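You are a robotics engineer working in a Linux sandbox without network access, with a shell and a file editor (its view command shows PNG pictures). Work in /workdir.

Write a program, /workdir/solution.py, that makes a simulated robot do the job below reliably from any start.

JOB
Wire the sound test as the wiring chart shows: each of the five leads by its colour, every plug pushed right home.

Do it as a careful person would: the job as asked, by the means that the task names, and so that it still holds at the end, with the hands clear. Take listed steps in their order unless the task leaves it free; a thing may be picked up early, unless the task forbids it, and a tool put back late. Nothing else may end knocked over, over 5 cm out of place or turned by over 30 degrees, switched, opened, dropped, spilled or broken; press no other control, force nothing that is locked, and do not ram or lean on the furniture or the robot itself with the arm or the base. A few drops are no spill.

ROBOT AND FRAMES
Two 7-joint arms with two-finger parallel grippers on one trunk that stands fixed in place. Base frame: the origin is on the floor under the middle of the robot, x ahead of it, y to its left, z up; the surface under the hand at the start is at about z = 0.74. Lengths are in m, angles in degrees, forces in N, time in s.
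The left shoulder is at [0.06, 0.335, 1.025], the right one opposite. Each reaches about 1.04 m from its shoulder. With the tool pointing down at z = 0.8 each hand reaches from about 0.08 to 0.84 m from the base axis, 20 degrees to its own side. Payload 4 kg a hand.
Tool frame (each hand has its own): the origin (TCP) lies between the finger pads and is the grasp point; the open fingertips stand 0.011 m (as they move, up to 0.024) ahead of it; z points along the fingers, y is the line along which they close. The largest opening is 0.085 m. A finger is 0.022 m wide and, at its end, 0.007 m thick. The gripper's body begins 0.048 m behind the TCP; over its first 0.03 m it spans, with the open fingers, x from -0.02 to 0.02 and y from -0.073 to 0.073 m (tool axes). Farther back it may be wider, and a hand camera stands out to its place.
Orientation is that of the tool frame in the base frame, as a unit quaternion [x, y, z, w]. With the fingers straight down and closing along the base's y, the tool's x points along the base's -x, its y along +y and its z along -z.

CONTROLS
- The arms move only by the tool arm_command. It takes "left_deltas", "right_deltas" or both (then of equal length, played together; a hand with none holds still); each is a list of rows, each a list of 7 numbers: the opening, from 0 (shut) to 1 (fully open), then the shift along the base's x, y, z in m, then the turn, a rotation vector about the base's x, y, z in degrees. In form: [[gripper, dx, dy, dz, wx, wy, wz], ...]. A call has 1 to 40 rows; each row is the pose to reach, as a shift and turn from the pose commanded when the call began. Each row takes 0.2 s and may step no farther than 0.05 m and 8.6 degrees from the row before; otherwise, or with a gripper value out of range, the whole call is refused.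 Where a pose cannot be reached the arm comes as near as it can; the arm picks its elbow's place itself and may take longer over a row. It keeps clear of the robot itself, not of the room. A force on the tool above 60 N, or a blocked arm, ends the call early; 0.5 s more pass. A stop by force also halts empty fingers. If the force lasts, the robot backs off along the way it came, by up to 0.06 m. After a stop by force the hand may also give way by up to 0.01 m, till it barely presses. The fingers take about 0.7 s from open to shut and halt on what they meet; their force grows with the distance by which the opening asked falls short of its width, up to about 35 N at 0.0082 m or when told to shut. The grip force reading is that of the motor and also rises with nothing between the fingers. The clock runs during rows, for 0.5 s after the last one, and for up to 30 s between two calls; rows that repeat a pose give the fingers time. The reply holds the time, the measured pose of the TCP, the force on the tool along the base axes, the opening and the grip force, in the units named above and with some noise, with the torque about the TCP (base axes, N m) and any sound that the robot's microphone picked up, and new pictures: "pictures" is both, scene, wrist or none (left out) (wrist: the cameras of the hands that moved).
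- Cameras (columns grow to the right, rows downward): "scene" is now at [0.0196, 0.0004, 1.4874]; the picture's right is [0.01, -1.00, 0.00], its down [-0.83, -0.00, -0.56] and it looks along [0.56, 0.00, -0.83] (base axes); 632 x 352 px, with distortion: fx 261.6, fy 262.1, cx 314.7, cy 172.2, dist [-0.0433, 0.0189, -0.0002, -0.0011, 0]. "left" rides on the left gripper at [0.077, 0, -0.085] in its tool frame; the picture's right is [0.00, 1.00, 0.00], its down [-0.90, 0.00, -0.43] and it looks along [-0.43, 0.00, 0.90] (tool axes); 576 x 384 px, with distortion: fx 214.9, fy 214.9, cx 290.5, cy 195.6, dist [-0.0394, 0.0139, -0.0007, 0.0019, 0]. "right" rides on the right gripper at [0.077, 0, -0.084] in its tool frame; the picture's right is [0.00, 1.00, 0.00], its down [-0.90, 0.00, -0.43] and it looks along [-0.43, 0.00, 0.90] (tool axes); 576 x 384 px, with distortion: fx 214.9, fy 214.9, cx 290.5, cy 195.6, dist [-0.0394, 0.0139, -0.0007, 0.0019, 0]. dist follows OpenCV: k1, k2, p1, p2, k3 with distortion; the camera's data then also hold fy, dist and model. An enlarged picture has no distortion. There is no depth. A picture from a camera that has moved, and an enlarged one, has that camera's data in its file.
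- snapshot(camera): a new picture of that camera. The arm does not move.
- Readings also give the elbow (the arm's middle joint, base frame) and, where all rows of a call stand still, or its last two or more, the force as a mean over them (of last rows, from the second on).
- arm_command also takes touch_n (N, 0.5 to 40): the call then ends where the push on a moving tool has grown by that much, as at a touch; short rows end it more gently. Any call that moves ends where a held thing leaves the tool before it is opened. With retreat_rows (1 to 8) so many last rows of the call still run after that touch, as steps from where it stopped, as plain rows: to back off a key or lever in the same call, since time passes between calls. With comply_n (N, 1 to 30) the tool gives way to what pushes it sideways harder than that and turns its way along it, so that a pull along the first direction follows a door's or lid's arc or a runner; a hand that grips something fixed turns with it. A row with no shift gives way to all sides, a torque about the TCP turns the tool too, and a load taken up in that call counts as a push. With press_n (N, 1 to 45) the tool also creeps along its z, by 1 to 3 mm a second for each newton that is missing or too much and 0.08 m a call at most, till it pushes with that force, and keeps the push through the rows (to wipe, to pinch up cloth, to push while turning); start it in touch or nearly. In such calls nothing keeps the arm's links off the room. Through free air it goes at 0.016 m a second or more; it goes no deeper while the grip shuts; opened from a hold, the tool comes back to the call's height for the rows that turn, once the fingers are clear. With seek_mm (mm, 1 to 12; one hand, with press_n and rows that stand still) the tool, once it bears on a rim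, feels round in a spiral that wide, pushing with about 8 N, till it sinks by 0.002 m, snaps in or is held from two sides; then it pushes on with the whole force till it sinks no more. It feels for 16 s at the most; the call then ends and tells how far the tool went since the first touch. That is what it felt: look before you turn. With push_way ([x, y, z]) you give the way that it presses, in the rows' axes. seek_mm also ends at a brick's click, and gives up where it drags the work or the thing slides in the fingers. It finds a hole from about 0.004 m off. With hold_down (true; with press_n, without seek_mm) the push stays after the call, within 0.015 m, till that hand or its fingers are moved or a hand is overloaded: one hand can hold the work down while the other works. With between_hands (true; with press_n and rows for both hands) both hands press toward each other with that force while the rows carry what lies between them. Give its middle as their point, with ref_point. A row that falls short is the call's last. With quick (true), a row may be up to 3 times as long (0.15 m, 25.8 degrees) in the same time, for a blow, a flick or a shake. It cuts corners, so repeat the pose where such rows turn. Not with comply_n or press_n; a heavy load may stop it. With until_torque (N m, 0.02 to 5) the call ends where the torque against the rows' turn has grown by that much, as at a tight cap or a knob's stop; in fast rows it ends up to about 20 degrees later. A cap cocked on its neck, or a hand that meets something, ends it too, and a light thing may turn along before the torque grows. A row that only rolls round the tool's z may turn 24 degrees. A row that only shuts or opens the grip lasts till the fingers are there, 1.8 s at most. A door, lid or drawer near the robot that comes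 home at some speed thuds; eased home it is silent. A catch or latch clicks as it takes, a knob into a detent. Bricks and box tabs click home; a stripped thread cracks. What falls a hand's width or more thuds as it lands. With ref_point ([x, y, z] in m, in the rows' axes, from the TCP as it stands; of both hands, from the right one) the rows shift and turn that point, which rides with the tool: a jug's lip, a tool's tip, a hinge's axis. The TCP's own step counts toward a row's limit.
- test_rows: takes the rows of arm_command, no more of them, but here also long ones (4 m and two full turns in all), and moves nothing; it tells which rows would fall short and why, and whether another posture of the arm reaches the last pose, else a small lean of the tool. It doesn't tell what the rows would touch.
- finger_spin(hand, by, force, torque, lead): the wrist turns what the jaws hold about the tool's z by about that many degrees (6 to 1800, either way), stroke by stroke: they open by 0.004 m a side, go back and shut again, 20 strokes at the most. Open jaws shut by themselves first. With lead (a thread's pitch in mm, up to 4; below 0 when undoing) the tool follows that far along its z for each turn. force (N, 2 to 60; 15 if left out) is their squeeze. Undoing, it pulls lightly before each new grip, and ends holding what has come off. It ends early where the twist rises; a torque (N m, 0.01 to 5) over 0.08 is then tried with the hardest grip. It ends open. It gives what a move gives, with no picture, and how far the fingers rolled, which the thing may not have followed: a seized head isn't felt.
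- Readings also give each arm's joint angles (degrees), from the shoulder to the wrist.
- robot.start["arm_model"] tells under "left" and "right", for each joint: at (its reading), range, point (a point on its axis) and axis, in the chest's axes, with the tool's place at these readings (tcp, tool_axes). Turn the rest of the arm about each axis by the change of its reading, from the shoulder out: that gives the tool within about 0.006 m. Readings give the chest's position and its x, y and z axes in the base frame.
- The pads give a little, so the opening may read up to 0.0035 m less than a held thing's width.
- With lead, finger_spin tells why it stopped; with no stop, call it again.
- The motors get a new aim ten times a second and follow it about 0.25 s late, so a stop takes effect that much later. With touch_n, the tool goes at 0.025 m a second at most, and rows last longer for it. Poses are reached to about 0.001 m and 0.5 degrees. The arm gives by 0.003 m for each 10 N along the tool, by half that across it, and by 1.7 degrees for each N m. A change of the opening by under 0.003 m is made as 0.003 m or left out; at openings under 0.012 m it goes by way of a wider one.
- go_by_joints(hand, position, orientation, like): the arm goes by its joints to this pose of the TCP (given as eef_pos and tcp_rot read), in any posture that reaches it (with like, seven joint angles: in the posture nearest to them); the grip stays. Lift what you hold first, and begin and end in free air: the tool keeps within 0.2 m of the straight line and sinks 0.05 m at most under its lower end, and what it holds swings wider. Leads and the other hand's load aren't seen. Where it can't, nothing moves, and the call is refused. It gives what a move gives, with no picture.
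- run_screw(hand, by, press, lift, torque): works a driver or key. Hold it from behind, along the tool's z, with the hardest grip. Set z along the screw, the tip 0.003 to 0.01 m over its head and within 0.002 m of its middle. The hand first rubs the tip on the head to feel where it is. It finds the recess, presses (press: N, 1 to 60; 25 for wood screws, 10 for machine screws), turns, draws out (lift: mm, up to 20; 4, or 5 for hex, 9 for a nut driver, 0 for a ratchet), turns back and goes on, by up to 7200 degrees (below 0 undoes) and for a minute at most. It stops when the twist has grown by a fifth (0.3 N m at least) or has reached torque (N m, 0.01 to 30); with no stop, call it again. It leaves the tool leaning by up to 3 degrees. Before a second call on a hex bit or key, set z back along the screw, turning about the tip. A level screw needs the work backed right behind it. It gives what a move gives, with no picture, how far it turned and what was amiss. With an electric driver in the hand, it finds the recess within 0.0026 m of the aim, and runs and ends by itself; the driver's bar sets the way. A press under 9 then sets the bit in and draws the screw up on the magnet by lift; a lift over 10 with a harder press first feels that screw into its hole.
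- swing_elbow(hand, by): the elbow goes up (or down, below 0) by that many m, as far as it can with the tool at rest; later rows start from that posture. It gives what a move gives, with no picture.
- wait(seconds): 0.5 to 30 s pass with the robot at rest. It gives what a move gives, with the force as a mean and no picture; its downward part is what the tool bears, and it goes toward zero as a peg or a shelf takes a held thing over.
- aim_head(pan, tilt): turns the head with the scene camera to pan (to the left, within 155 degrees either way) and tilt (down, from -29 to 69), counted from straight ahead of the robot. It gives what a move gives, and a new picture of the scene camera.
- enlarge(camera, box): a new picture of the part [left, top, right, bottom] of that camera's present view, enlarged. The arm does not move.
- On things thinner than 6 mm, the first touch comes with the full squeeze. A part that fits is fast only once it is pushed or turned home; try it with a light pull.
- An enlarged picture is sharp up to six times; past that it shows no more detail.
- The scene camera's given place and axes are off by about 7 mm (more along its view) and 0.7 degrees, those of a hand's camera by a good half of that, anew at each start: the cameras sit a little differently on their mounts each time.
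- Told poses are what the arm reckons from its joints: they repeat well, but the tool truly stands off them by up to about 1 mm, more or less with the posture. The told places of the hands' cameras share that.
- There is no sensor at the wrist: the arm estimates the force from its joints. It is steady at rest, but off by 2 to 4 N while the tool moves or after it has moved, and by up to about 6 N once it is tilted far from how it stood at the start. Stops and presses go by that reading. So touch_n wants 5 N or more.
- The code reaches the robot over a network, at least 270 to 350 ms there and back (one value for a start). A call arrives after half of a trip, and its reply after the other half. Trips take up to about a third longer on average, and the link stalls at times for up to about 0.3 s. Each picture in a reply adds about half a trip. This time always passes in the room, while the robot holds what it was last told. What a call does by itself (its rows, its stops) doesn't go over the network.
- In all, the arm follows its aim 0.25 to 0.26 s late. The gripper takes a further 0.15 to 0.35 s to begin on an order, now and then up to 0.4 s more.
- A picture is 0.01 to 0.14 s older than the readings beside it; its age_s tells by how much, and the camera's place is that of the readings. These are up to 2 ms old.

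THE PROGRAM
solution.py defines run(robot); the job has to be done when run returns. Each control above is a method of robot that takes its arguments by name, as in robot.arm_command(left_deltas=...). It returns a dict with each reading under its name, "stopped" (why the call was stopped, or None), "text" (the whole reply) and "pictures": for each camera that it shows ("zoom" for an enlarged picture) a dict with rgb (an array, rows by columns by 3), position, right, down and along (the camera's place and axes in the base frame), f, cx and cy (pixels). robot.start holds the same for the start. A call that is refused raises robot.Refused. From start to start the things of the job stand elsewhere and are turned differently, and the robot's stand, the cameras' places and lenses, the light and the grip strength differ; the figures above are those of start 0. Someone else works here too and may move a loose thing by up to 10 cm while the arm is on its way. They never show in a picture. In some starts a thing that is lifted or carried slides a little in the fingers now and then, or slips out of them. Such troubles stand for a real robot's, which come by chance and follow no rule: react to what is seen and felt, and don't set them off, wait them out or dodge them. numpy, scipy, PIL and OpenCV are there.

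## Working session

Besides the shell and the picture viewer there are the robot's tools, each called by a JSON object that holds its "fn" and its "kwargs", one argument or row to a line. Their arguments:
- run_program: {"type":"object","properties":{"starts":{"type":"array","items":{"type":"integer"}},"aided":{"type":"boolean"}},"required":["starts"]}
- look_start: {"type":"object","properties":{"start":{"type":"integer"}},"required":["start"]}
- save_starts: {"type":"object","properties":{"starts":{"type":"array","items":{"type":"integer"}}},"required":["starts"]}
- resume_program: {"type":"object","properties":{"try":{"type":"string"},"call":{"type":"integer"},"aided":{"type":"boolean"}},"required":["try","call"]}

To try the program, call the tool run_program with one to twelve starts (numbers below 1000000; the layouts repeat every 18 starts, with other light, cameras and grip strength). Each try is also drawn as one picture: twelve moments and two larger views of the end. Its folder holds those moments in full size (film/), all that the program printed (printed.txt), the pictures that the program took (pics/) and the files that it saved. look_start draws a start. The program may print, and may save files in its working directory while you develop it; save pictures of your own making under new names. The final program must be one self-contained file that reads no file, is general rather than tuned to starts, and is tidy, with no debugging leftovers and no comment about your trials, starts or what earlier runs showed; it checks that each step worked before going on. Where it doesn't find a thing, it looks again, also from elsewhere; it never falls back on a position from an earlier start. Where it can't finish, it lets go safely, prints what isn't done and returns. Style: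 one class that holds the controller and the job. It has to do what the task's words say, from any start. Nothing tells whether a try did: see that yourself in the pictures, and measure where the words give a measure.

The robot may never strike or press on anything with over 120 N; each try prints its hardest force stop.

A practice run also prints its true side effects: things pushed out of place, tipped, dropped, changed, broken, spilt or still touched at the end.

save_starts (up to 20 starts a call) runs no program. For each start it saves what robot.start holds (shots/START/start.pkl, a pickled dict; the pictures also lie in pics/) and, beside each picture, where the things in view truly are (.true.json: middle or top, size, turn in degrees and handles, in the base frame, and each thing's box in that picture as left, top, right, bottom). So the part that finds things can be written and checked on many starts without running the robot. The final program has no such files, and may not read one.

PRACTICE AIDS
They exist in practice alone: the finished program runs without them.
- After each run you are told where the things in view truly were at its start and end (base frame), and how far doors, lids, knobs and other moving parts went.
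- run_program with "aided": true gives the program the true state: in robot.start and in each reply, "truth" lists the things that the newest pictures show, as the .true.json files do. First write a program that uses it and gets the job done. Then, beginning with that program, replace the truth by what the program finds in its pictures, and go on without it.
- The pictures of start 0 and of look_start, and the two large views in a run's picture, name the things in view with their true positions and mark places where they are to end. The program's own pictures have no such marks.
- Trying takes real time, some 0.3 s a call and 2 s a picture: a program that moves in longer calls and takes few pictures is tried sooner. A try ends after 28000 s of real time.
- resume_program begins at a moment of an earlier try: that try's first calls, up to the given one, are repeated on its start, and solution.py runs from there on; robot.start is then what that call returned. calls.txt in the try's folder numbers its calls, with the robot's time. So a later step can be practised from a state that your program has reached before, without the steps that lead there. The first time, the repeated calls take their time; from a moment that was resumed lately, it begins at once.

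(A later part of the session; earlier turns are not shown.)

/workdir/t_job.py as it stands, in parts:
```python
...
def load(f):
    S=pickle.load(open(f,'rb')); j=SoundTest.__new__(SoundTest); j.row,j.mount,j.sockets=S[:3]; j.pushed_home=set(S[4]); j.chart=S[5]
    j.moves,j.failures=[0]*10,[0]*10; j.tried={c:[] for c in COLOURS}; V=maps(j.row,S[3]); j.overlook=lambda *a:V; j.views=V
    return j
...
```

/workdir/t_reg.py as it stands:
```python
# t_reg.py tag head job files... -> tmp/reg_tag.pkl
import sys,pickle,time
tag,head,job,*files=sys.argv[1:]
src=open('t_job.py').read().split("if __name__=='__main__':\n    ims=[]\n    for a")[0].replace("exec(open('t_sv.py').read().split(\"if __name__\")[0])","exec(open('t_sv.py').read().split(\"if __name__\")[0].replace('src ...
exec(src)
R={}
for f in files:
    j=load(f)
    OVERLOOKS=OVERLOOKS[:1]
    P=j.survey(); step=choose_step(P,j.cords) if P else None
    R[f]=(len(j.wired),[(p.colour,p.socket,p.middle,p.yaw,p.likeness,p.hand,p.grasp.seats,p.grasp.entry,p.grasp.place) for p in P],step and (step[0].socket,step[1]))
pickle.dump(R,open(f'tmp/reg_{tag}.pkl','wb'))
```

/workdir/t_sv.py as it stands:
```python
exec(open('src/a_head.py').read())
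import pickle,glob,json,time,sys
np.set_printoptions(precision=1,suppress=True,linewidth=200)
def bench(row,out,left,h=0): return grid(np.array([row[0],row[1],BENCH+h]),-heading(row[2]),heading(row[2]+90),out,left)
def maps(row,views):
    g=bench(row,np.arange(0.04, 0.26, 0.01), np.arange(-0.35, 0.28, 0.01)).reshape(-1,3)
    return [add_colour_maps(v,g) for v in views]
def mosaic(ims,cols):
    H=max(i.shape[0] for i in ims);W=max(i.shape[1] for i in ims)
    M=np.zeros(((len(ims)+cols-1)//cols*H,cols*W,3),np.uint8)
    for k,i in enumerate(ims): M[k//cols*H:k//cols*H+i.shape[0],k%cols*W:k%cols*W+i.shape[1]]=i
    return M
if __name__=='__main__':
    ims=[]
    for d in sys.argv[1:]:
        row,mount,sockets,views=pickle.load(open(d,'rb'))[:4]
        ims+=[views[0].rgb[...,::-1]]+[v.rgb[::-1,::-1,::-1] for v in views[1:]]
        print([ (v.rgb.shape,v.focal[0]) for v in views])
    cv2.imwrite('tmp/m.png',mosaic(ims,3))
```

```bash
cd /workdir && cat > t_regc.py <<'E'
import pickle,sys,numpy as np
A,B=(pickle.load(open(f'tmp/reg_{t}.pkl','rb')) for t in sys.argv[1:3])
np.set_printoptions(precision=0,suppress=True)
dl=[];miss=[0,0];dp=[];dy=[]
for f in A:
    (wa,pa,sa),(wb,pb,sb)=A[f],B[f]; miss[0]+=10-wa-len(pa); miss[1]+=10-wb-len(pb)
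    da,db={p[1]:p for p in pa},{p[1]:p for p in pb}; txt=''
    if wa!=wb: txt+=f' wired {wa}->{wb}'
    for k in sorted(set(da)|set(db)):
        a,b=da.get(k),db.get(k)
        if a is None or b is None: txt+=f' {k}:{a and round(a[4],2)}->{b and round(b[4],2)}'; continue
        dl.append((a[4],b[4])); dp.append(np.linalg.norm(a[2]-b[2])); dy.append(abs(a[3]-b[3]))
        if dp[-1]>0.005 or dy[-1]>12 or a[6]!=b[6]: txt+=f' {a[0]}{k}: {a[4]:.2f}->{b[4]:.2f} d{(b[2]-a[2])*1000} yaw {a[3]:.0f}->{b[3]:.0f} seats {a[6]}->{b[6]}'
    if txt: print(f[5:],txt)
print('missing',miss,'likeness',np.mean(dl,0)*100,np.percentile(dl,5,axis=0)*100,'dp %.2f dy %.1f'%(np.mean(dp)*1000,np.mean(dy)))
E
for i in $(seq 56); do if [ -f tmp/reg_new.pkl -a -f tmp/reg_old.pkl ]; then break; fi; sleep 10; done; cat tmp/old.txt tmp/new.txt; python3 t_regc.py old new
```

```text
Still running in the background as job /tmp/bash_jobs.1000/30dca2d53f7d (pid 6399).
```

```bash
cd /workdir && cat /tmp/bash_jobs.1000/30dca2d53f7d/std*; ps aux | grep t_reg | cut -c1-150; ls -la tmp/reg*
```

```text
Traceback (most recent call last):
  File "/workdir/t_regc.py", line 2, in <module>
    A,B=(pickle.load(open(f'tmp/reg_{t}.pkl','rb')) for t in sys.argv[1:3])
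    ^^^
  File "/workdir/t_regc.py", line 2, in <genexpr>
    A,B=(pickle.load(open(f'tmp/reg_{t}.pkl','rb')) for t in sys.argv[1:3])
                     ~~~~^^^^^^^^^^^^^^^^^^^^^^^^^
FileNotFoundError: [Errno 2] No such file or directory: 'tmp/reg_old.pkl'
agent     6551  0.0  0.0   4320  2676 ?        S    21:21   0:00 grep t_reg
ls: cannot access 'tmp/reg*': No such file or directory
```

```bash
cd /workdir && cat tmp/old.txt tmp/new.txt; export OMP_NUM_THREADS=1 OPENBLAS_NUM_THREADS=1; cp src/a_head.py tmp/a_new.py; cp src/b_job.py tmp/b_new.py
python3 t_reg.py old tmp/a_head_v5.py tmp/b_job_v5.py $(cat tmp/files.txt) > tmp/old.txt 2>&1 &
python3 t_reg.py new tmp/a_new.py tmp/b_new.py $(cat tmp/files.txt) > tmp/new.txt 2>&1 &
wait; cat tmp/old.txt tmp/new.txt; python3 t_regc.py old new
```

```text
Still running in the background as job /tmp/bash_jobs.1000/dfc826a28661 (pid 6567).
```

```bash
cd /workdir && cat /tmp/bash_jobs.1000/dfc826a28661/std* | cut -c1-200; ls -la tmp/reg* tmp/old.txt tmp/new.txt; free -m; cat t_reg.py
```

```text
bash: line 154:  6572 Killed                     python3 t_reg.py old tmp/a_head_v5.py tmp/b_job_v5.py $(cat tmp/files.txt) > tmp/old.txt 2>&1
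Traceback (most recent call last):
  File "/workdir/t_regc.py", line 2, in <module>
    A,B=(pickle.load(open(f'tmp/reg_{t}.pkl','rb')) for t in sys.argv[1:3])
    ^^^
  File "/workdir/t_regc.py", line 2, in <genexpr>
    A,B=(pickle.load(open(f'tmp/reg_{t}.pkl','rb')) for t in sys.argv[1:3])
                     ~~~~^^^^^^^^^^^^^^^^^^^^^^^^^
FileNotFoundError: [Errno 2] No such file or directory: 'tmp/reg_old.pkl'
-rw-r--r-- 1 agent agent 0 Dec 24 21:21 tmp/new.txt
-rw-r--r-- 1 agent agent 0 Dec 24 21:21 tmp/old.txt
               total        used        free      shared  buff/cache   available
Mem:            3984         325        3708          13         150        3659
Swap:              0           0           0
# t_reg.py tag head job files... -> tmp/reg_tag.pkl
import sys,pickle,time
tag,head,job,*files=sys.argv[1:]
src=open('t_job.py').read().split("if __name__=='__main__':\n    ims=[]\n    for a")[0].replace("exec(open('t_sv.py').read().split(\"if __name__\")[0])","exec(open('t_sv.py').read().split(\"if __name__\")[0].replace('src/a_head.py',head))").replace("'src/b_job.py'","job")
exec(src)
R={}
for f in files:
    j=load(f)
    OVERLOOKS=OVERLOOKS[:1]
    P=j.survey(); step=choose_step(P,j.cords) if P else None
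    R[f]=(len(j.wired),[(p.colour,p.socket,p.middle,p.yaw,p.likeness,p.hand,p.grasp.seats,p.grasp.entry,p.grasp.place) for p in P],step and (step[0].socket,step[1]))
pickle.dump(R,open(f'tmp/reg_{tag}.pkl','wb'))ls: cannot access 'tmp/reg*': No such file or directory
```

```bash
cd /workdir && cat build.sh && wc -l src/*.py
```

```text
#!/bin/bash
cd /workdir
if [ "$1" = final ]; then cat src/a_head.py src/b_job.py > solution.py; else cat src/a_head.py src/b_job.py src/z_dev.py "$@" > solution.py; fi
python3 -m py_compile solution.py && wc -l solution.py
  747 src/a_head.py
  515 src/b_job.py
    7 src/state.py
   58 src/y_dev.py
    7 src/y_exp1.py
   21 src/y_exp2.py
   10 src/y_exp3.py
   13 src/y_exp4.py
    1 src/y_res.py
   21 src/z_dev.py
 1400 total
```

```bash
cd /workdir && cat src/a_head.py
```

```text
"""Wire the sound test: read the chart, then seat each plug in its socket."""
import contextlib
import itertools
from types import SimpleNamespace

import cv2
import numpy as np
from scipy.ndimage import find_objects, gaussian_filter1d, label, map_coordinates
from scipy.optimize import least_squares, minimize
from scipy.spatial import cKDTree
from scipy.spatial.transform import Rotation

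UP = np.array([0.0, 0.0, 1.0])
HANDS = ("left", "right")
SIDE = {"left": 1, "right": -1}

# The bench and the instruments (m).
BENCH = 0.74
SOCKET_HEIGHT = 0.04
SOCKET_RADIUS = 0.009
PANEL_HEIGHT = 0.065
SOCKET_ROW = 0.2422 - np.cumsum([0, 0.05, 0.075, 0.05, 0.05, 0.05, 0.072, 0.05, 0.05, 0.083])

# A plug: half its body's length and width, its boot and its pin (m).
HALF_LENGTH = 0.015
HALF_WIDTH = 0.0065
CORNER = 0.0025
BOOT_LENGTH = 0.010
BOOT_RADII = (0.0045, 0.0031)
CORD_RADIUS = 0.002
TRACE_STEP = 0.004
PIN = {"red": 0.016, "black": 0.016, "yellow": 0.014, "blue": 0.014, "green": 0.014}

# A plug from above, as (places along it, places across it, weight): what it fills counts for it, the rest against.
PLUG_PATTERN = (((-0.012, -0.006, 0, 0.006, 0.012), (-0.0048, 0.0048), 0.6),
                ((-0.012, -0.006, 0, 0.006, 0.013), (0,), 0.15),
                ((-0.018, -0.022, -0.026, -0.031, -0.036), (0,), 0.25),
                ((-0.012, -0.004, 0.004, 0.012), (-0.01, 0.01), -0.25),
                ((0.0195,), (-0.005, 0.005), -0.1),
                ((0.021, 0.026, 0.031), (-0.002, 0.002), -0.3),
                ((-0.021, -0.027), (-0.0075, 0.0075), -0.15))

# The leads' colours as (log red/green, log blue/green) against a grey ground.
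CHROMA = {"red": (1.15, -0.1), "yellow": (0.24, -1.35), "green": (-0.85, -0.6), "blue": (-0.42, 0.5)}
COLOURS = tuple(PIN)

# The gripper: how far its shut fingertips reach past the TCP, half a finger's width and its thickness (m).
FINGERTIP = 0.024
FINGER_HALF = 0.011
FINGER_THICK = 0.0073
FULL_OPENING = 0.085

# A finger is thicker farther up: heights over its tip, and how far it stands out from its pad there (m).
FINGER_BACK = ((0.007, 0.012, 0.038, 0.042, 0.070, 0.072), (FINGER_THICK, 0.013, 0.017, 0.032, 0.032, 0.064))

GRASP_PITCH = 10.0
GRASP_GAP = 0.026
HOLDING_PITCH = (2.0, 25.0)

# A push tips the plug's nose down, so it is held a little nose up; if it wedges, it is rocked by these steps.
NOSE_UP = 2.0
ROCKS = (0.0, 3.0, 3.0, -8.0, -3.0)

# Places along a plug to take it by: for seating it, and for only drawing it into the open (m).
SEATING_GRIPS = (-0.002, -0.006, 0.002)
DRAWING_GRIPS = (-0.012, 0.010, -0.020, 0.019, -0.028, 0.028)

# Heights for the empty hand's TCP and for a carried plug, and how far beside a cord's way a plug is still free (m).
TRAVEL_HEIGHT = 0.88
CARRY_HEIGHT = BENCH + SOCKET_HEIGHT + 0.028
LANE_MARGIN = 0.022

# An arm's joint angles with its elbow out to the side, from where the hand reaches along the whole row.
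POSTURE = (-69, 48, -89, 105, 18, 65, 158)

# How often one plug may be laid aside to free a lane.
MAX_MOVES = 2

# Where a hand looks at the sockets from: yaw, pitch, distance, height, and the aim's offset to the hand's own side.
LOOKS_AT_SOCKETS = ((0, 15, 0.10, 0.12, 0.17), (0, 15, 0.06, 0.075, 0.17), (35, 20, 0.11, 0.09, 0.13),
                    (-35, 5, 0.11, 0.09, 0.05), (0, 25, 0.08, 0.09, 0.0))

# Looks over the bench: the hands' shift from their parking places, and how far out and to the right is searched (m).
OVERLOOKS = (((0, 0, 0), 0.27, -0.42), ((-0.08, -0.1, 0), 0.34, -0.55), ((0.02, 0.08, 0.04), 0.34, -0.55))


# ---------------------------------------------------------------- geometry

def turn(axes, *degrees):
    return Rotation.from_euler(axes, degrees if len(degrees) > 1 else degrees[0], degrees=True).as_matrix()


def heading(yaw):
    return np.array([np.cos(np.radians(yaw)), np.sin(np.radians(yaw)), 0.0])


def yaw_of(vector):
    return float(np.degrees(np.arctan2(vector[1], vector[0])))


def wrap(degrees):
    return (degrees + 180) % 360 - 180


def unit(vectors):
    return vectors / np.linalg.norm(vectors, axis=-1, keepdims=True)


def tool_axes(yaw, pitch):
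    """The tool pointing down and leaning by pitch toward the heading yaw, its camera behind it."""
    return turn("ZY", yaw, -pitch) @ np.diag([-1.0, 1.0, -1.0])


# ---------------------------------------------------------------- cameras

def make_view(picture):
    u, _, vt = np.linalg.svd(np.array([picture["right"], picture["down"], picture["along"]], float))
    return SimpleNamespace(
        rgb=np.asarray(picture["rgb"]), origin=np.array(picture["position"], float), axes=u @ vt,
        focal=np.array([picture["f"], picture.get("fy", picture["f"])], float),
        centre=np.array([picture["cx"], picture["cy"]], float),
        dist=np.array(picture.get("dist", np.zeros(5)), float))


def remounted(view, mount):
    """The view with its camera shifted by mount[:3] and turned by mount[3:], both in its own axes."""
    return SimpleNamespace(**{**vars(view), "origin": view.origin + view.axes.T @ mount[:3],
                              "axes": Rotation.from_rotvec(mount[3:]).as_matrix() @ view.axes})


def project(view, points):
    q = (np.asarray(points, float) - view.origin) @ view.axes.T
    depth = np.maximum(q[..., 2], 1e-3)
    x, y = np.clip(q[..., 0] / depth, -2.5, 2.5), np.clip(q[..., 1] / depth, -2.5, 2.5)
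    k1, k2, p1, p2, k3 = view.dist
    r2 = x * x + y * y
    k = 1 + r2 * (k1 + r2 * (k2 + r2 * k3))
    u = x * k + 2 * p1 * x * y + p2 * (r2 + 2 * x * x)
    v = y * k + p1 * (r2 + 2 * y * y) + 2 * p2 * x * y
    return np.stack([u, v], -1) * view.focal + view.centre


def in_picture(view, points):
    uv = project(view, points)
    return ((uv >= 0) & (uv <= np.array(view.rgb.shape[1::-1]) - 1)).all(-1)


def sample(view, image, points, outside=0.0):
    """The values of a one-channel image of this view where the points appear."""
    uv = project(view, points)
    return map_coordinates(image, [uv[..., 1], uv[..., 0]], order=1, cval=outside, output=np.float32)


def grid(origin, first, second, first_steps, second_steps):
    return origin + np.multiply.outer(first_steps, first)[:, None] + np.multiply.outer(second_steps, second)[None]


# ---------------------------------------------------------------- colours

def add_colour_maps(view, ground):
    """Give the view a map from 0 to 1 for each colour, judged against the grey at the points ground."""
    logs = np.log(cv2.GaussianBlur(view.rgb.astype(np.float32), (0, 0), 0.7) + 6)
    ground = ground.reshape(-1, 3)
    size = int(0.03 * view.focal[0] / ((ground - view.origin) @ view.axes[2]).min()) | 1
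    ground = ground[in_picture(view, ground)]
    greys = np.stack([sample(view, logs[..., k], ground) for k in range(3)], -1) if len(ground) else logs.reshape(-1, 3)
    brightness = greys.mean(1)
    logs -= np.median(greys[brightness >= np.percentile(brightness, 35)], 0)
    a, b = logs[..., 0] - logs[..., 1], logs[..., 2] - logs[..., 1]
    view.maps = {}
    for colour, (ca, cb) in CHROMA.items():
        along, across = (a * ca + b * cb) / (ca * ca + cb * cb), np.abs(a * cb - b * ca) / (ca * ca + cb * cb)
        view.maps[colour] = np.clip((along - np.clip(2 * across - 0.6 * along, 0, None) - 0.15) / 0.6, 0, 1)
    light = logs.max(2)
    ground_light = cv2.morphologyEx(np.minimum(light, 0.1), cv2.MORPH_CLOSE, np.ones((size, size), np.uint8))
    dark = np.clip((ground_light - light - 0.3) / 0.4, 0, 1)
    view.maps["black"] = dark * np.clip((0.45 - np.hypot(a, b)) / 0.2, 0, 1)
    view.light = light
    # Where two leads overlap their colours may blend to grey, so narrow gaps between them are closed.
    view.leads = cv2.morphologyEx(np.max(list(view.maps.values()), 0), cv2.MORPH_CLOSE, np.ones((9, 9), np.uint8))
    return view


def filled(views, points, colour, witnesses=None):
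    """From 0 to 1, how surely most witnesses show the colour at the points; in other views, a lead may hide it."""
    shown = np.median([sample(view, view.maps[colour], points, 1.0) for view in witnesses or views], 0)
    possible = np.min([sample(view, view.leads, points, 1.0) for view in views], 0)
    return np.minimum(shown, possible) * (sum(in_picture(view, points) for view in views) > 1)


def align(view, reference, bench):
    """The small turn of a view's camera that lays the cords on the bench over those that the reference view shows."""
    pairs = []
    for colour in COLOURS:
        shown = np.uint8(sample(reference, reference.maps[colour], bench) > 0.6)
        bodies = cv2.dilate(cv2.erode(shown, np.ones((9, 9), np.uint8)), np.ones((21, 21), np.uint8))
        pairs.append((cv2.GaussianBlur(view.maps[colour], (0, 0), 2), bench[shown > bodies]))

    def cost(degrees):
        turned = remounted(view, np.r_[0, 0, 0, np.radians(degrees)])
        return 0.02 * degrees @ degrees - np.concatenate([sample(turned, *pair) for pair in pairs] + [[0]]).mean()

    fit = minimize(cost, np.zeros(3), method="Nelder-Mead", options={"initial_simplex": 0.2 * np.eye(4, 3), "xatol": 0.01})
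    return np.r_[0, 0, 0, np.radians(fit.x)]


def carve(views, layers):
    """The points of the layers that leads fill, and the index of the colour of each."""
    anything = [np.max(list(view.maps.values()), 0) for view in views]
    kept = []
    for points in layers:
        points = points.reshape(-1, 3)
        for view, image in zip(views, anything):
            points = points[sample(view, image, points, 1.0) > 0.4]
        kept.append(points)
    points = np.vstack(kept)
    # Shadows are black too, so black counts only where every view shows it.
    shares = np.array([np.min([filled(views, points, colour, [view]) for view in views], 0) if colour == "black"
                       else filled(views, points, colour) for colour in COLOURS])
    sure = shares.max(0) > 0.4
    points, colours = points[sure], shares.argmax(0)[sure]
    # Lines of sight to different cords also cross in thin air: a raised point counts only if a view needs it.
    needed = points[:, 2] < BENCH + 0.02
    for view in views:
        inside = in_picture(view, points)
        u, v = project(view, points[inside]).round().astype(int).T
        lowest = np.full(view.rgb.shape[:2], np.inf, np.float32)
        np.minimum.at(lowest, (v, u), points[inside, 2])
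        needed[inside] |= cv2.erode(lowest, np.ones((5, 5), np.uint8))[v, u] > points[inside, 2] - 0.016
    return points[needed], colours[needed]


def in_long_pieces(points):
    """Which points hang together in pieces long enough to be cord."""
    if not len(points):
        return np.zeros(0, bool)
    cells = tuple(((points - points.min(0)) / 0.004).astype(int).T)
    space = np.zeros(np.max(cells, 1) + 1, bool)
    space[cells] = True
    pieces = label(space, np.ones((3, 3, 3)))[0]
    long = np.array([max(side.stop - side.start for side in box) > 10 for box in find_objects(pieces)])
    return long[pieces[cells] - 1]


def trace_cord(points, start, direction):
    """Follow a cord through its points from start on, across short gaps; gives places along it, TRACE_STEP apart."""
    places = [start]
    while len(places) * TRACE_STEP < 0.16:
        distances = np.linalg.norm(points - places[-1], axis=1)
        in_line = (points - places[-1]) @ direction / (distances + 1e-9)
        for steps in range(2, 13):
            ahead = (np.abs(distances - steps * TRACE_STEP) < 0.003) & (in_line > 0.65)
            if ahead.sum() > 3:
                break
        else:
            break
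        way = unit(np.average(points[ahead], 0, np.exp(in_line[ahead] * 4)) - places[-1])
        places += [places[-1] + way * TRACE_STEP * k for k in range(1, steps + 1)]
        direction = unit(direction + 1.5 * way)
    return np.array(places)


def lies_under(plug, other):
    """Whether the other plug's cord crosses over this one's, so near to both that lifting this one would hoist it."""
    mine, theirs = plug.tail[:int(0.13 / TRACE_STEP)], other.tail
    apart = np.linalg.norm(mine[:, None, :2] - theirs[:, :2], axis=2).min(1)
    if plug.colour == other.colour or apart.min() > 0.004:
        return False
    first = np.argmax(apart <= 0.004)
    crossing = mine[first + apart[first:first + 5].argmin(), :2]
    weights = [(p.lead[np.linalg.norm(p.lead[:, :2] - crossing, axis=1) < 0.004, 2] - BENCH).sum() for p in (plug, other)]
    return weights[1] > weights[0]


# ---------------------------------------------------------------- sockets and chart

def row_points(x, y, yaw):
    return np.array([x, y, BENCH + SOCKET_HEIGHT]) + np.outer(SOCKET_ROW, heading(yaw + 90))


def find_socket_row(view):
    """Search for the ten dark discs; gives (x, y, yaw) of their row, or None."""
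    step = 0.002
    xs, ys = np.arange(0.38, 0.9, step), np.arange(-0.64, 0.64, step)
    points = grid(UP * (BENCH + SOCKET_HEIGHT), heading(0), heading(90), xs, ys)
    green = cv2.GaussianBlur(np.log(view.rgb[..., 1].astype(np.float32) + 8), (0, 0), 0.6)
    inner = np.mean([sample(view, green, points + [0, 0.005 * np.cos(a), 0.005 * np.sin(a)], 9.0)
                     for a in np.arange(6) * np.pi / 3], 0)
    outer = np.min([sample(view, green, points + [0, 0.015 * np.cos(a), -0.017 * np.sin(a)])
                    for a in np.arange(5) * np.pi / 4], 0)
    contrast = np.clip(outer - inner, -0.2, 0.5)
    best, row = 0.27, None
    for yaw in np.arange(-25, 25.1, 0.5):
        shifts = np.outer(SOCKET_ROW, heading(yaw + 90)) / step
        score = np.mean([cv2.warpAffine(contrast, np.float32([[1, 0, -dy], [0, 1, -dx]]), contrast.shape[::-1],
                                        borderValue=-0.2) for dx, dy, _ in shifts], 0)
        i, j = np.unravel_index(score.argmax(), score.shape)
        if score[i, j] > best:
            best, row = score[i, j], (xs[i], ys[j], yaw)
    return row


def find_disc(view, guess, left, search):
    """The middle of the socket disc near guess, as a point in the upright plane through guess, or None."""
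    if not in_picture(view, grid(guess, left, UP, [-0.012, 0.012], [-0.012, 0.012])).all():
        return None
    step = 0.0004
    half, reach = int((search + 0.015) / step), int(0.0125 / step)
    steps = np.arange(-half, half + 1) * step
    patch = sample(view, view.rgb[..., 1], grid(guess, UP, left, steps, steps))
    radius = np.hypot(*np.mgrid[-reach:reach + 1, -reach:reach + 1]) * step
    match = cv2.matchTemplate(np.log(patch + 8), np.float32(radius > SOCKET_RADIUS), cv2.TM_CCOEFF_NORMED,
                              mask=np.float32((radius > 0.004) & (radius < 0.0125)))
    _, likeness, _, corner = cv2.minMaxLoc(np.nan_to_num(match, posinf=0, neginf=0))
    middle = np.array(corner, float) + reach
    angles = np.arange(60) * np.pi / 30
    spokes = np.c_[np.cos(angles), np.sin(angles)]
    radii = np.arange(SOCKET_RADIUS - 0.0028, SOCKET_RADIUS + 0.0029, 0.0001) / step
    design = np.c_[np.ones(60), spokes]
    for _ in range(2):
        at = middle + spokes[:, None] * radii[:, None]
< truncated lines 322-470 >
....outer(np.sin(angles), np.cross(look, first))
    core = np.array([HALF_LENGTH, HALF_WIDTH, HALF_WIDTH]) - CORNER
    corners = np.array(list(itertools.product((-1, 1), repeat=3))) * core
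    balls = (corners[:, None] + CORNER * rays).reshape(-1, 3)
    plane = np.array([first, np.cross(look, first)])

    def flat(points):
        return (points - eye) @ plane.T / ((points - eye) @ look)[:, None]

    hull = balls[cv2.convexHull(np.float32(flat(balls) * 1000), returnPoints=False)[:, 0]]
    hull = np.vstack([hull, hull[:1]])
    run = np.r_[0, np.cumsum(np.linalg.norm(np.diff(hull, axis=0), axis=1))]
    at = np.linspace(0, run[-1], 60, endpoint=False)
    body, ahead, behind = (np.stack([np.interp((at + d) % run[-1], run, hull[:, k]) for k in range(3)], 1)
                           for d in (0, 0.0004, -0.0004))
    normals = unit(np.cross(ahead - behind, body - eye))
    normals *= np.sign((normals * body).sum(1, keepdims=True))
    back = np.linspace(0.001, BOOT_LENGTH + 0.005, 11)
    radii = np.where(back < BOOT_LENGTH, np.interp(back, [0, BOOT_LENGTH], BOOT_RADII), CORD_RADIUS)
    spine = np.outer(-HALF_LENGTH - back, [1, 0, 0])
    tail = np.vstack([spine + np.outer(radii, first), spine - np.outer(radii, first)])
    beside_body = np.array([cv2.pointPolygonTest(np.float32(flat(hull) * 1000), tuple(map(float, p)), False) < 0
                            for p in flat(tail) * 1000])
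    beside_boot = (body[:, 0] > -HALF_LENGTH + CORNER + 1e-4) | (np.abs(body @ first) > BOOT_RADII[0] + 0.0006)
    keep = np.r_[beside_boot, beside_body]
    return np.vstack([body, tail])[keep], np.vstack([normals, np.repeat([first, -first], len(back), 0)])[keep]


def fit_plug(views, colour, middle, axes, spread, reaches=(0.005, 0.003, 0.002, 0.0012, 0.0012)):
    """Fit a plug's outline to the views. spread is how far it may shift along and turn about its axes (m, degrees).

    Gives its middle, its axes and the share of the outline that matches.
    """
    spread = np.array(spread, float)
    scaled = np.zeros(6)

    def pose(values):
        change = values * spread
        return middle + axes @ change[:3], axes @ Rotation.from_rotvec(change[3:], degrees=True).as_matrix()

    for reach in reaches:
        now, frame = pose(scaled)
        edges = []
        for view in views:
            rim, normals = plug_outline(frame.T @ (view.origin - now))
            points, outward = now + rim @ frame.T, normals @ frame.T
            offsets = np.arange(-reach - 0.0008, reach + 0.00081, 0.0001)
            across = points[:, None] + offsets[:, None] * outward[:, None]
            profile = sample(view, view.maps[colour], across)
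            if colour == "black":
                profile = np.clip(profile.max(1, keepdims=True) * 1.5, 0, 1) * -np.exp(sample(view, view.light, across)) * 1.5
            drop = -gaussian_filter1d(profile, 3, axis=1, order=1, mode="nearest")[:, 8:-8]
            offsets = offsets[8:-8]
            top = (drop * np.exp(-0.5 * (offsets / reach) ** 2)).argmax(1)
            strength = drop[np.arange(len(top)), top]
            peak = np.clip(drop - 0.5 * strength[:, None], 0, None) * (np.abs(offsets - offsets[top, None]) < 0.0008)
            offset = (peak * offsets).sum(1) / (peak.sum(1) + 1e-9)
            edges.append((rim, points + offset[:, None] * outward, outward, np.clip(strength / 0.025, 0, 1)))
        rim, targets, outward, weight = (np.concatenate(column) for column in zip(*edges))

        def misses(values):
            at, frame = pose(values)
            return ((at + rim @ frame.T - targets) * outward).sum(1)

        def costs(values):
            miss = misses(values) / (reach / 5)
            return np.r_[weight * np.sign(miss) * np.sqrt(np.log1p(miss ** 2)), values]

        scaled = least_squares(costs, scaled, max_nfev=30).x
    return (*pose(scaled), float(((np.abs(misses(scaled)) < 0.0006) * weight).mean()))


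def fit_held_plug(view, colour, middle, axes):
    """Fit a plug between the fingers, where it may have slid and turned in their plane."""
    image = -view.light / 0.3 if colour == "black" else view.maps[colour] / 0.7
    slides = np.mgrid[-0.009:0.0091:0.0005, -0.003:0.0031:0.0005, -0.008:0.0081:0.001].reshape(3, -1).T
    unlikely = 15 * np.linalg.norm(slides * [1, 0.3, 1], axis=1)
    places = middle + slides @ axes.T
    guesses = []
    for tilt in np.arange(-18, 19, 2):
        frame = axes @ turn("y", tilt)
        rim, normals = plug_outline(frame.T @ (view.origin - middle))
        points, outward = places[:, None] + rim @ frame.T, 0.0005 * normals @ frame.T
        contrast = np.clip(sample(view, image, points - outward) - sample(view, image, points + outward), -0.5, 1)
        weights = np.where(np.abs(rim[:, 0]) < HALF_LENGTH - CORNER, 0.6, 1)
        score = contrast @ weights / weights.sum() - unlikely - 0.005 * abs(tilt)
        guesses.append((score.max(), places[score.argmax()], frame))
    _, middle, axes = max(guesses, key=lambda guess: guess[0])
    return fit_plug([view], colour, middle, axes, (0.001, 0.0006, 0.001, 0.5, 2, 1.0), (0.0012, 0.0012))


# ---------------------------------------------------------------- planning

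def lane_gap(start, bend, places):
    """How far places lie beside the way of a cord that leaves a plug at start and curves toward its lead's bend.

    All are given as (out from the panel, to the left).
    """
    run = places[..., 0] - start[..., 0]
    drift = np.clip((run - 0.04) / 0.18, 0, 1) * (bend[1] - start[..., 1])
    beside = np.abs(places[..., 1] - start[..., 1] - drift / 2) - np.abs(drift) / 2
    return np.maximum(beside, -run - 0.04)


def count_in_turn(covers):
    """How many plugs can be seated one after another, if seating plug i covers plug j where covers[i, j]."""
    waiting = np.ones(len(covers), bool)
    while True:
        ready = waiting & ~covers[:, waiting].any(1)
        if not ready.any():
            return int((~waiting).sum())
        waiting &= ~ready


def choose_step(plugs, cords):
    """The plug to take next, and the place to lay it aside at, or None if it is to be seated.

    A seated plug's cord stands out over the bench, so a plug is seated once no other lies in that lane.
    """

    def gap(plug, places):
        return min(lane_gap(start, bend, places).min() for start, bend in plug.lanes)

    under = np.array([[lies_under(plug, other) for other in plugs] for plug in plugs])
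    gaps = np.array([[1.0 if other is plug else gap(plug, other.places) for other in plugs] for plug in plugs]) - under
    failures = np.array([plug.failures for plug in plugs])
    hopeful = failures < failures.min() + 3
    hemmed = np.array([not plug.grasp.seats for plug in plugs])
    merit = np.minimum(gaps.min(1), 0.04) - 0.005 * failures - 3.0 * ~hopeful
    ready = hopeful & ~hemmed & (gaps.min(1) > LANE_MARGIN)
    if ready.any():
        return plugs[np.argmax(np.where(ready, merit, -np.inf))], None
    if (hopeful & hemmed).any():
        return max(itertools.compress(plugs, hopeful & hemmed), key=lambda p: p.grasp.merit - 0.002 * p.failures), None
    best, step = 0.0, (plugs[merit.argmax()], None)
    for i, plug in enumerate(plugs):
        if not hopeful[i] or under[i].any() or plug.moves >= MAX_MOVES:
            continue
        for spot, room in free_spots(plug, plugs, cords):
            places = spot + np.array([[-0.02, 0], [0, 0], [0.02, 0]])
            after = gaps.copy()
            after[:, i] = [1.0 if other is plug else gap(other, places) for other in plugs] - under[:, i] * 1.0
            seated = count_in_turn(after <= LANE_MARGIN + 0.003)
            if seated:
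                sure = count_in_turn(after <= LANE_MARGIN + 0.01)
                way = spot - plug.places[1]
                score = 3 + seated + 0.3 * sure + 20 * room - 8 * np.linalg.norm(way) - 15 * max(way[0], 0)
                if score > best:
                    best, step = score, (plug, spot)
    return step


def free_spots(plug, plugs, cords):
    """The places where the plug could be laid down clear of the others, each with its room to the sides."""
    spots = np.array(list(itertools.product(np.arange(0.065, 0.14, 0.015), np.arange(-0.35, 0.285, 0.005))))
    spots = spots[np.linalg.norm(spots - plug.places[1], axis=1) < 0.15]
    room = np.full(len(spots), 0.04)
    for other in plugs:
        if other is not plug:
            room = np.minimum(room, lane_gap(spots[:, None], plug.bend, other.places).min(1) - 0.005)
    if plug.grasp.entry is None:
        cords = cords[lane_gap(plug.places[1], plug.bend, cords) > 0.012]
    for k, spot in enumerate(spots):
        near = np.abs(cords[:, 0] - spot[0] + 0.003) < 0.03
        room[k] = np.abs(cords[near, 1] - spot[1]).min(initial=room[k])
    return [(spot, space) for spot, space in zip(spots, room) if space > LANE_MARGIN]


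def choose_hand(plug, home):
    """The hand on the side of the plug and its home.

    Where both hands reach, the other one is used if only its wrist turns far enough, and they take turns on failures.
    """
    hands = HANDS if plug.middle[1] + home[1] > 0 else HANDS[::-1]
    if abs(plug.middle[1]) > 0.16 or abs(home[1]) > 0.135:
        return hands[0]
    awkward = abs(reachable_yaw(hands[0], plug.yaw) - plug.yaw) > 12
    return hands[(awkward + plug.failures // 3) % 2]


def plan_grasp(plug):
    """How to take a plug.

    Where it is tilted, solid things leave no room at its middle, or grasps there keep failing, it is only to be
    drawn into the open, by its pin, its boot or its cord, and by a place not yet tried if there is one.
    """
    yaw, edges = reachable_yaw(plug.hand, plug.yaw), plug_edges(plug.colour, plug.middle, plug.yaw)
    grasps = [grasp_at(plug, plug.middle + shift * plug.ahead, yaw, edges, shift in SEATING_GRIPS)
              for shift in (SEATING_GRIPS + DRAWING_GRIPS if plug.level else ())]
    seating = [grasp for grasp in grasps if grasp.seats and grasp.spare > -0.001 and abs(grasp.entry or 0) < 0.026]
    if seating and plug.failures % 3 != 2:
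        return max(seating, key=lambda grasp: min(grasp.spare, 0.004) + min(grasp.room, 0.007))
    grasps = [grasp for grasp in grasps if not grasp.seats]
    # Past a crossing with the lead's other half, the traced cord may be that half.
    crossed = np.cumsum(cKDTree(plug.other_half).query(plug.tail)[0] < 0.008) > 0
    for k in range(4, len(plug.tail) - 3, 3):
        away = unit((plug.tail[k + 3] - plug.tail[k - 3]) * [1, 1, 0] + 1e-9)
        yaw = reachable_yaw(plug.hand, SIDE[plug.hand] * ((SIDE[plug.hand] * yaw_of(away) + 58) % 180 - 58))
        edges = np.vstack([plug.tail[k - 3:k + 4] + side * 0.0035 * np.cross(UP, away) for side in (1, -1)])
        grasp = grasp_at(plug, plug.tail[k], yaw, edges, False)
        grasp.tow = 0.05 * away
        grasp.merit = min(grasp.spare, 0.003) + 0.4 * min(grasp.room - 0.003, 0) - 0.00005 * k - 0.02 * crossed[k + 3]
        grasps.append(grasp)
    return max(grasps, key=lambda grasp: grasp.merit - 0.003 * sum(np.linalg.norm(grasp.place - place) < 0.012
                                                                  for place in plug.tried))


def grasp_at(plug, place, yaw, edges, seats):
    """The grasp round a plug's edges at place. spare is the room left to solid things, room that to cords."""

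    def in_way(points):
        along, across, up = ((points - place) @ turn("z", yaw)).T
        chosen = np.abs(along + up * np.tan(np.radians(GRASP_PITCH))) < np.where(up < 0.036, FINGER_HALF, 0.02) + 0.001
        return across[chosen], up[chosen]

    def nearest(across, thickness, skip=0):
        return np.array([np.r_[np.sort((side * across - thickness)[side * across >= 0]), [0.05] * 3][skip] for side in (1, -1)])

    own = in_way(edges)[0]
    least = np.array([own.max(initial=0), -own.min(initial=0)]) + 0.0025
    height = place[2] - BENCH
    tips = max(0.0048, height - HALF_WIDTH) if seats else max(0.0015, height - 0.009)
    across, up = in_way(plug.solids)
    reached = height + up - tips
    solids = nearest(across[reached > 0], np.interp(reached[reached > 0], *FINGER_BACK) + 0.001)
    across, up = in_way(plug.cords)
    raised = up > (0.001 if seats else tips - height)
    cords = nearest(across[raised], FINGER_THICK + 0.003, 2)
    jaws = np.clip(np.minimum(solids, cords), least, least + 0.004)
    entry = None
    if (cords - least).min() < -0.003:
        offsets = sorted(np.arange(-0.04, 0.041, 0.001), key=abs)
        reach = np.interp(height + up[raised] - 2 * HALF_WIDTH, *FINGER_BACK) + 0.003
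        entry = offsets[np.argmin([max((np.abs(across[raised] - offset) < reach).sum(), 2) for offset in offsets])]
    flat = ~raised & (across < jaws[0] + FINGER_THICK) & (across > -jaws[1] - FINGER_THICK)
    if seats and flat.sum() < 5 and entry is None and (solids - jaws).min() > 0.005:
        tips = max(0.0015, height - HALF_WIDTH)
    spare, room = (solids - least).min(), (cords - least).min()
    return SimpleNamespace(place=place, yaw=yaw, seats=seats, offset=(jaws[0] - jaws[1]) / 2, gap=jaws.sum(), entry=entry,
                           tips=tips, spare=spare, room=room, merit=min(spare, 0.004) + 0.15 * min(room, 0), tow=None)


def is_pinned(plug):
    """Whether something stands over the plug's front, so that it must be drawn back before it is lifted."""
    along, across, up = ((np.vstack([plug.cords, plug.solids]) - plug.middle) @ turn("z", plug.yaw)).T
    return ((up > 0.001) & (along > 0) & (along < 0.034) & (np.abs(across) < 0.008)).sum() > 3


def way_out(plug, ways):
    """The one of the level shifts that takes a plug farthest into the open."""
    edges = plug_edges(plug.colour, plug.middle, plug.yaw)[:, :2]
    solids = cKDTree(plug.solids[:, :2])
    cords = cKDTree(np.vstack([plug.solids, plug.cords[plug.cords[:, 2] > BENCH + 2 * HALF_WIDTH]])[:, :2])

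    def clearance(things, way):
        return min(things.query(edges + way[:2])[0].min(), 0.025)

    return max(ways, key=lambda way: np.mean([clearance(solids, share * way) for share in (0.15, 0.3, 0.6, 1)])
               + 0.4 * clearance(cords, way))


def reachable_yaw(hand, yaw):
    """The heading nearest to yaw that this hand's wrist can take."""
    return SIDE[hand] * float(np.clip(SIDE[hand] * yaw, -42, 105))


def holding_pose(hold, middle, yaw):
    """The tool's pose that brings the held plug's tip to where it is when the plug lies level at middle, heading toward yaw."""
    axes = tool_axes(yaw, np.clip(hold.pitch + NOSE_UP, *HOLDING_PITCH))
    tip = HALF_LENGTH + PIN[hold.colour]
    return middle + tip * heading(yaw) - axes @ (hold.middle + tip * hold.ahead), axes


def tcp_over(place, yaw, tips):
    """Where the TCP is when the fingers, grasping at the place, keep tips clear of the bench."""
    lean = np.radians(GRASP_PITCH)
    height = BENCH + tips + FINGERTIP * np.cos(lean) + FINGER_HALF * np.sin(lean)
    return np.array([*place[:2], height]) - heading(yaw) * (height - place[2]) * np.tan(lean)
```

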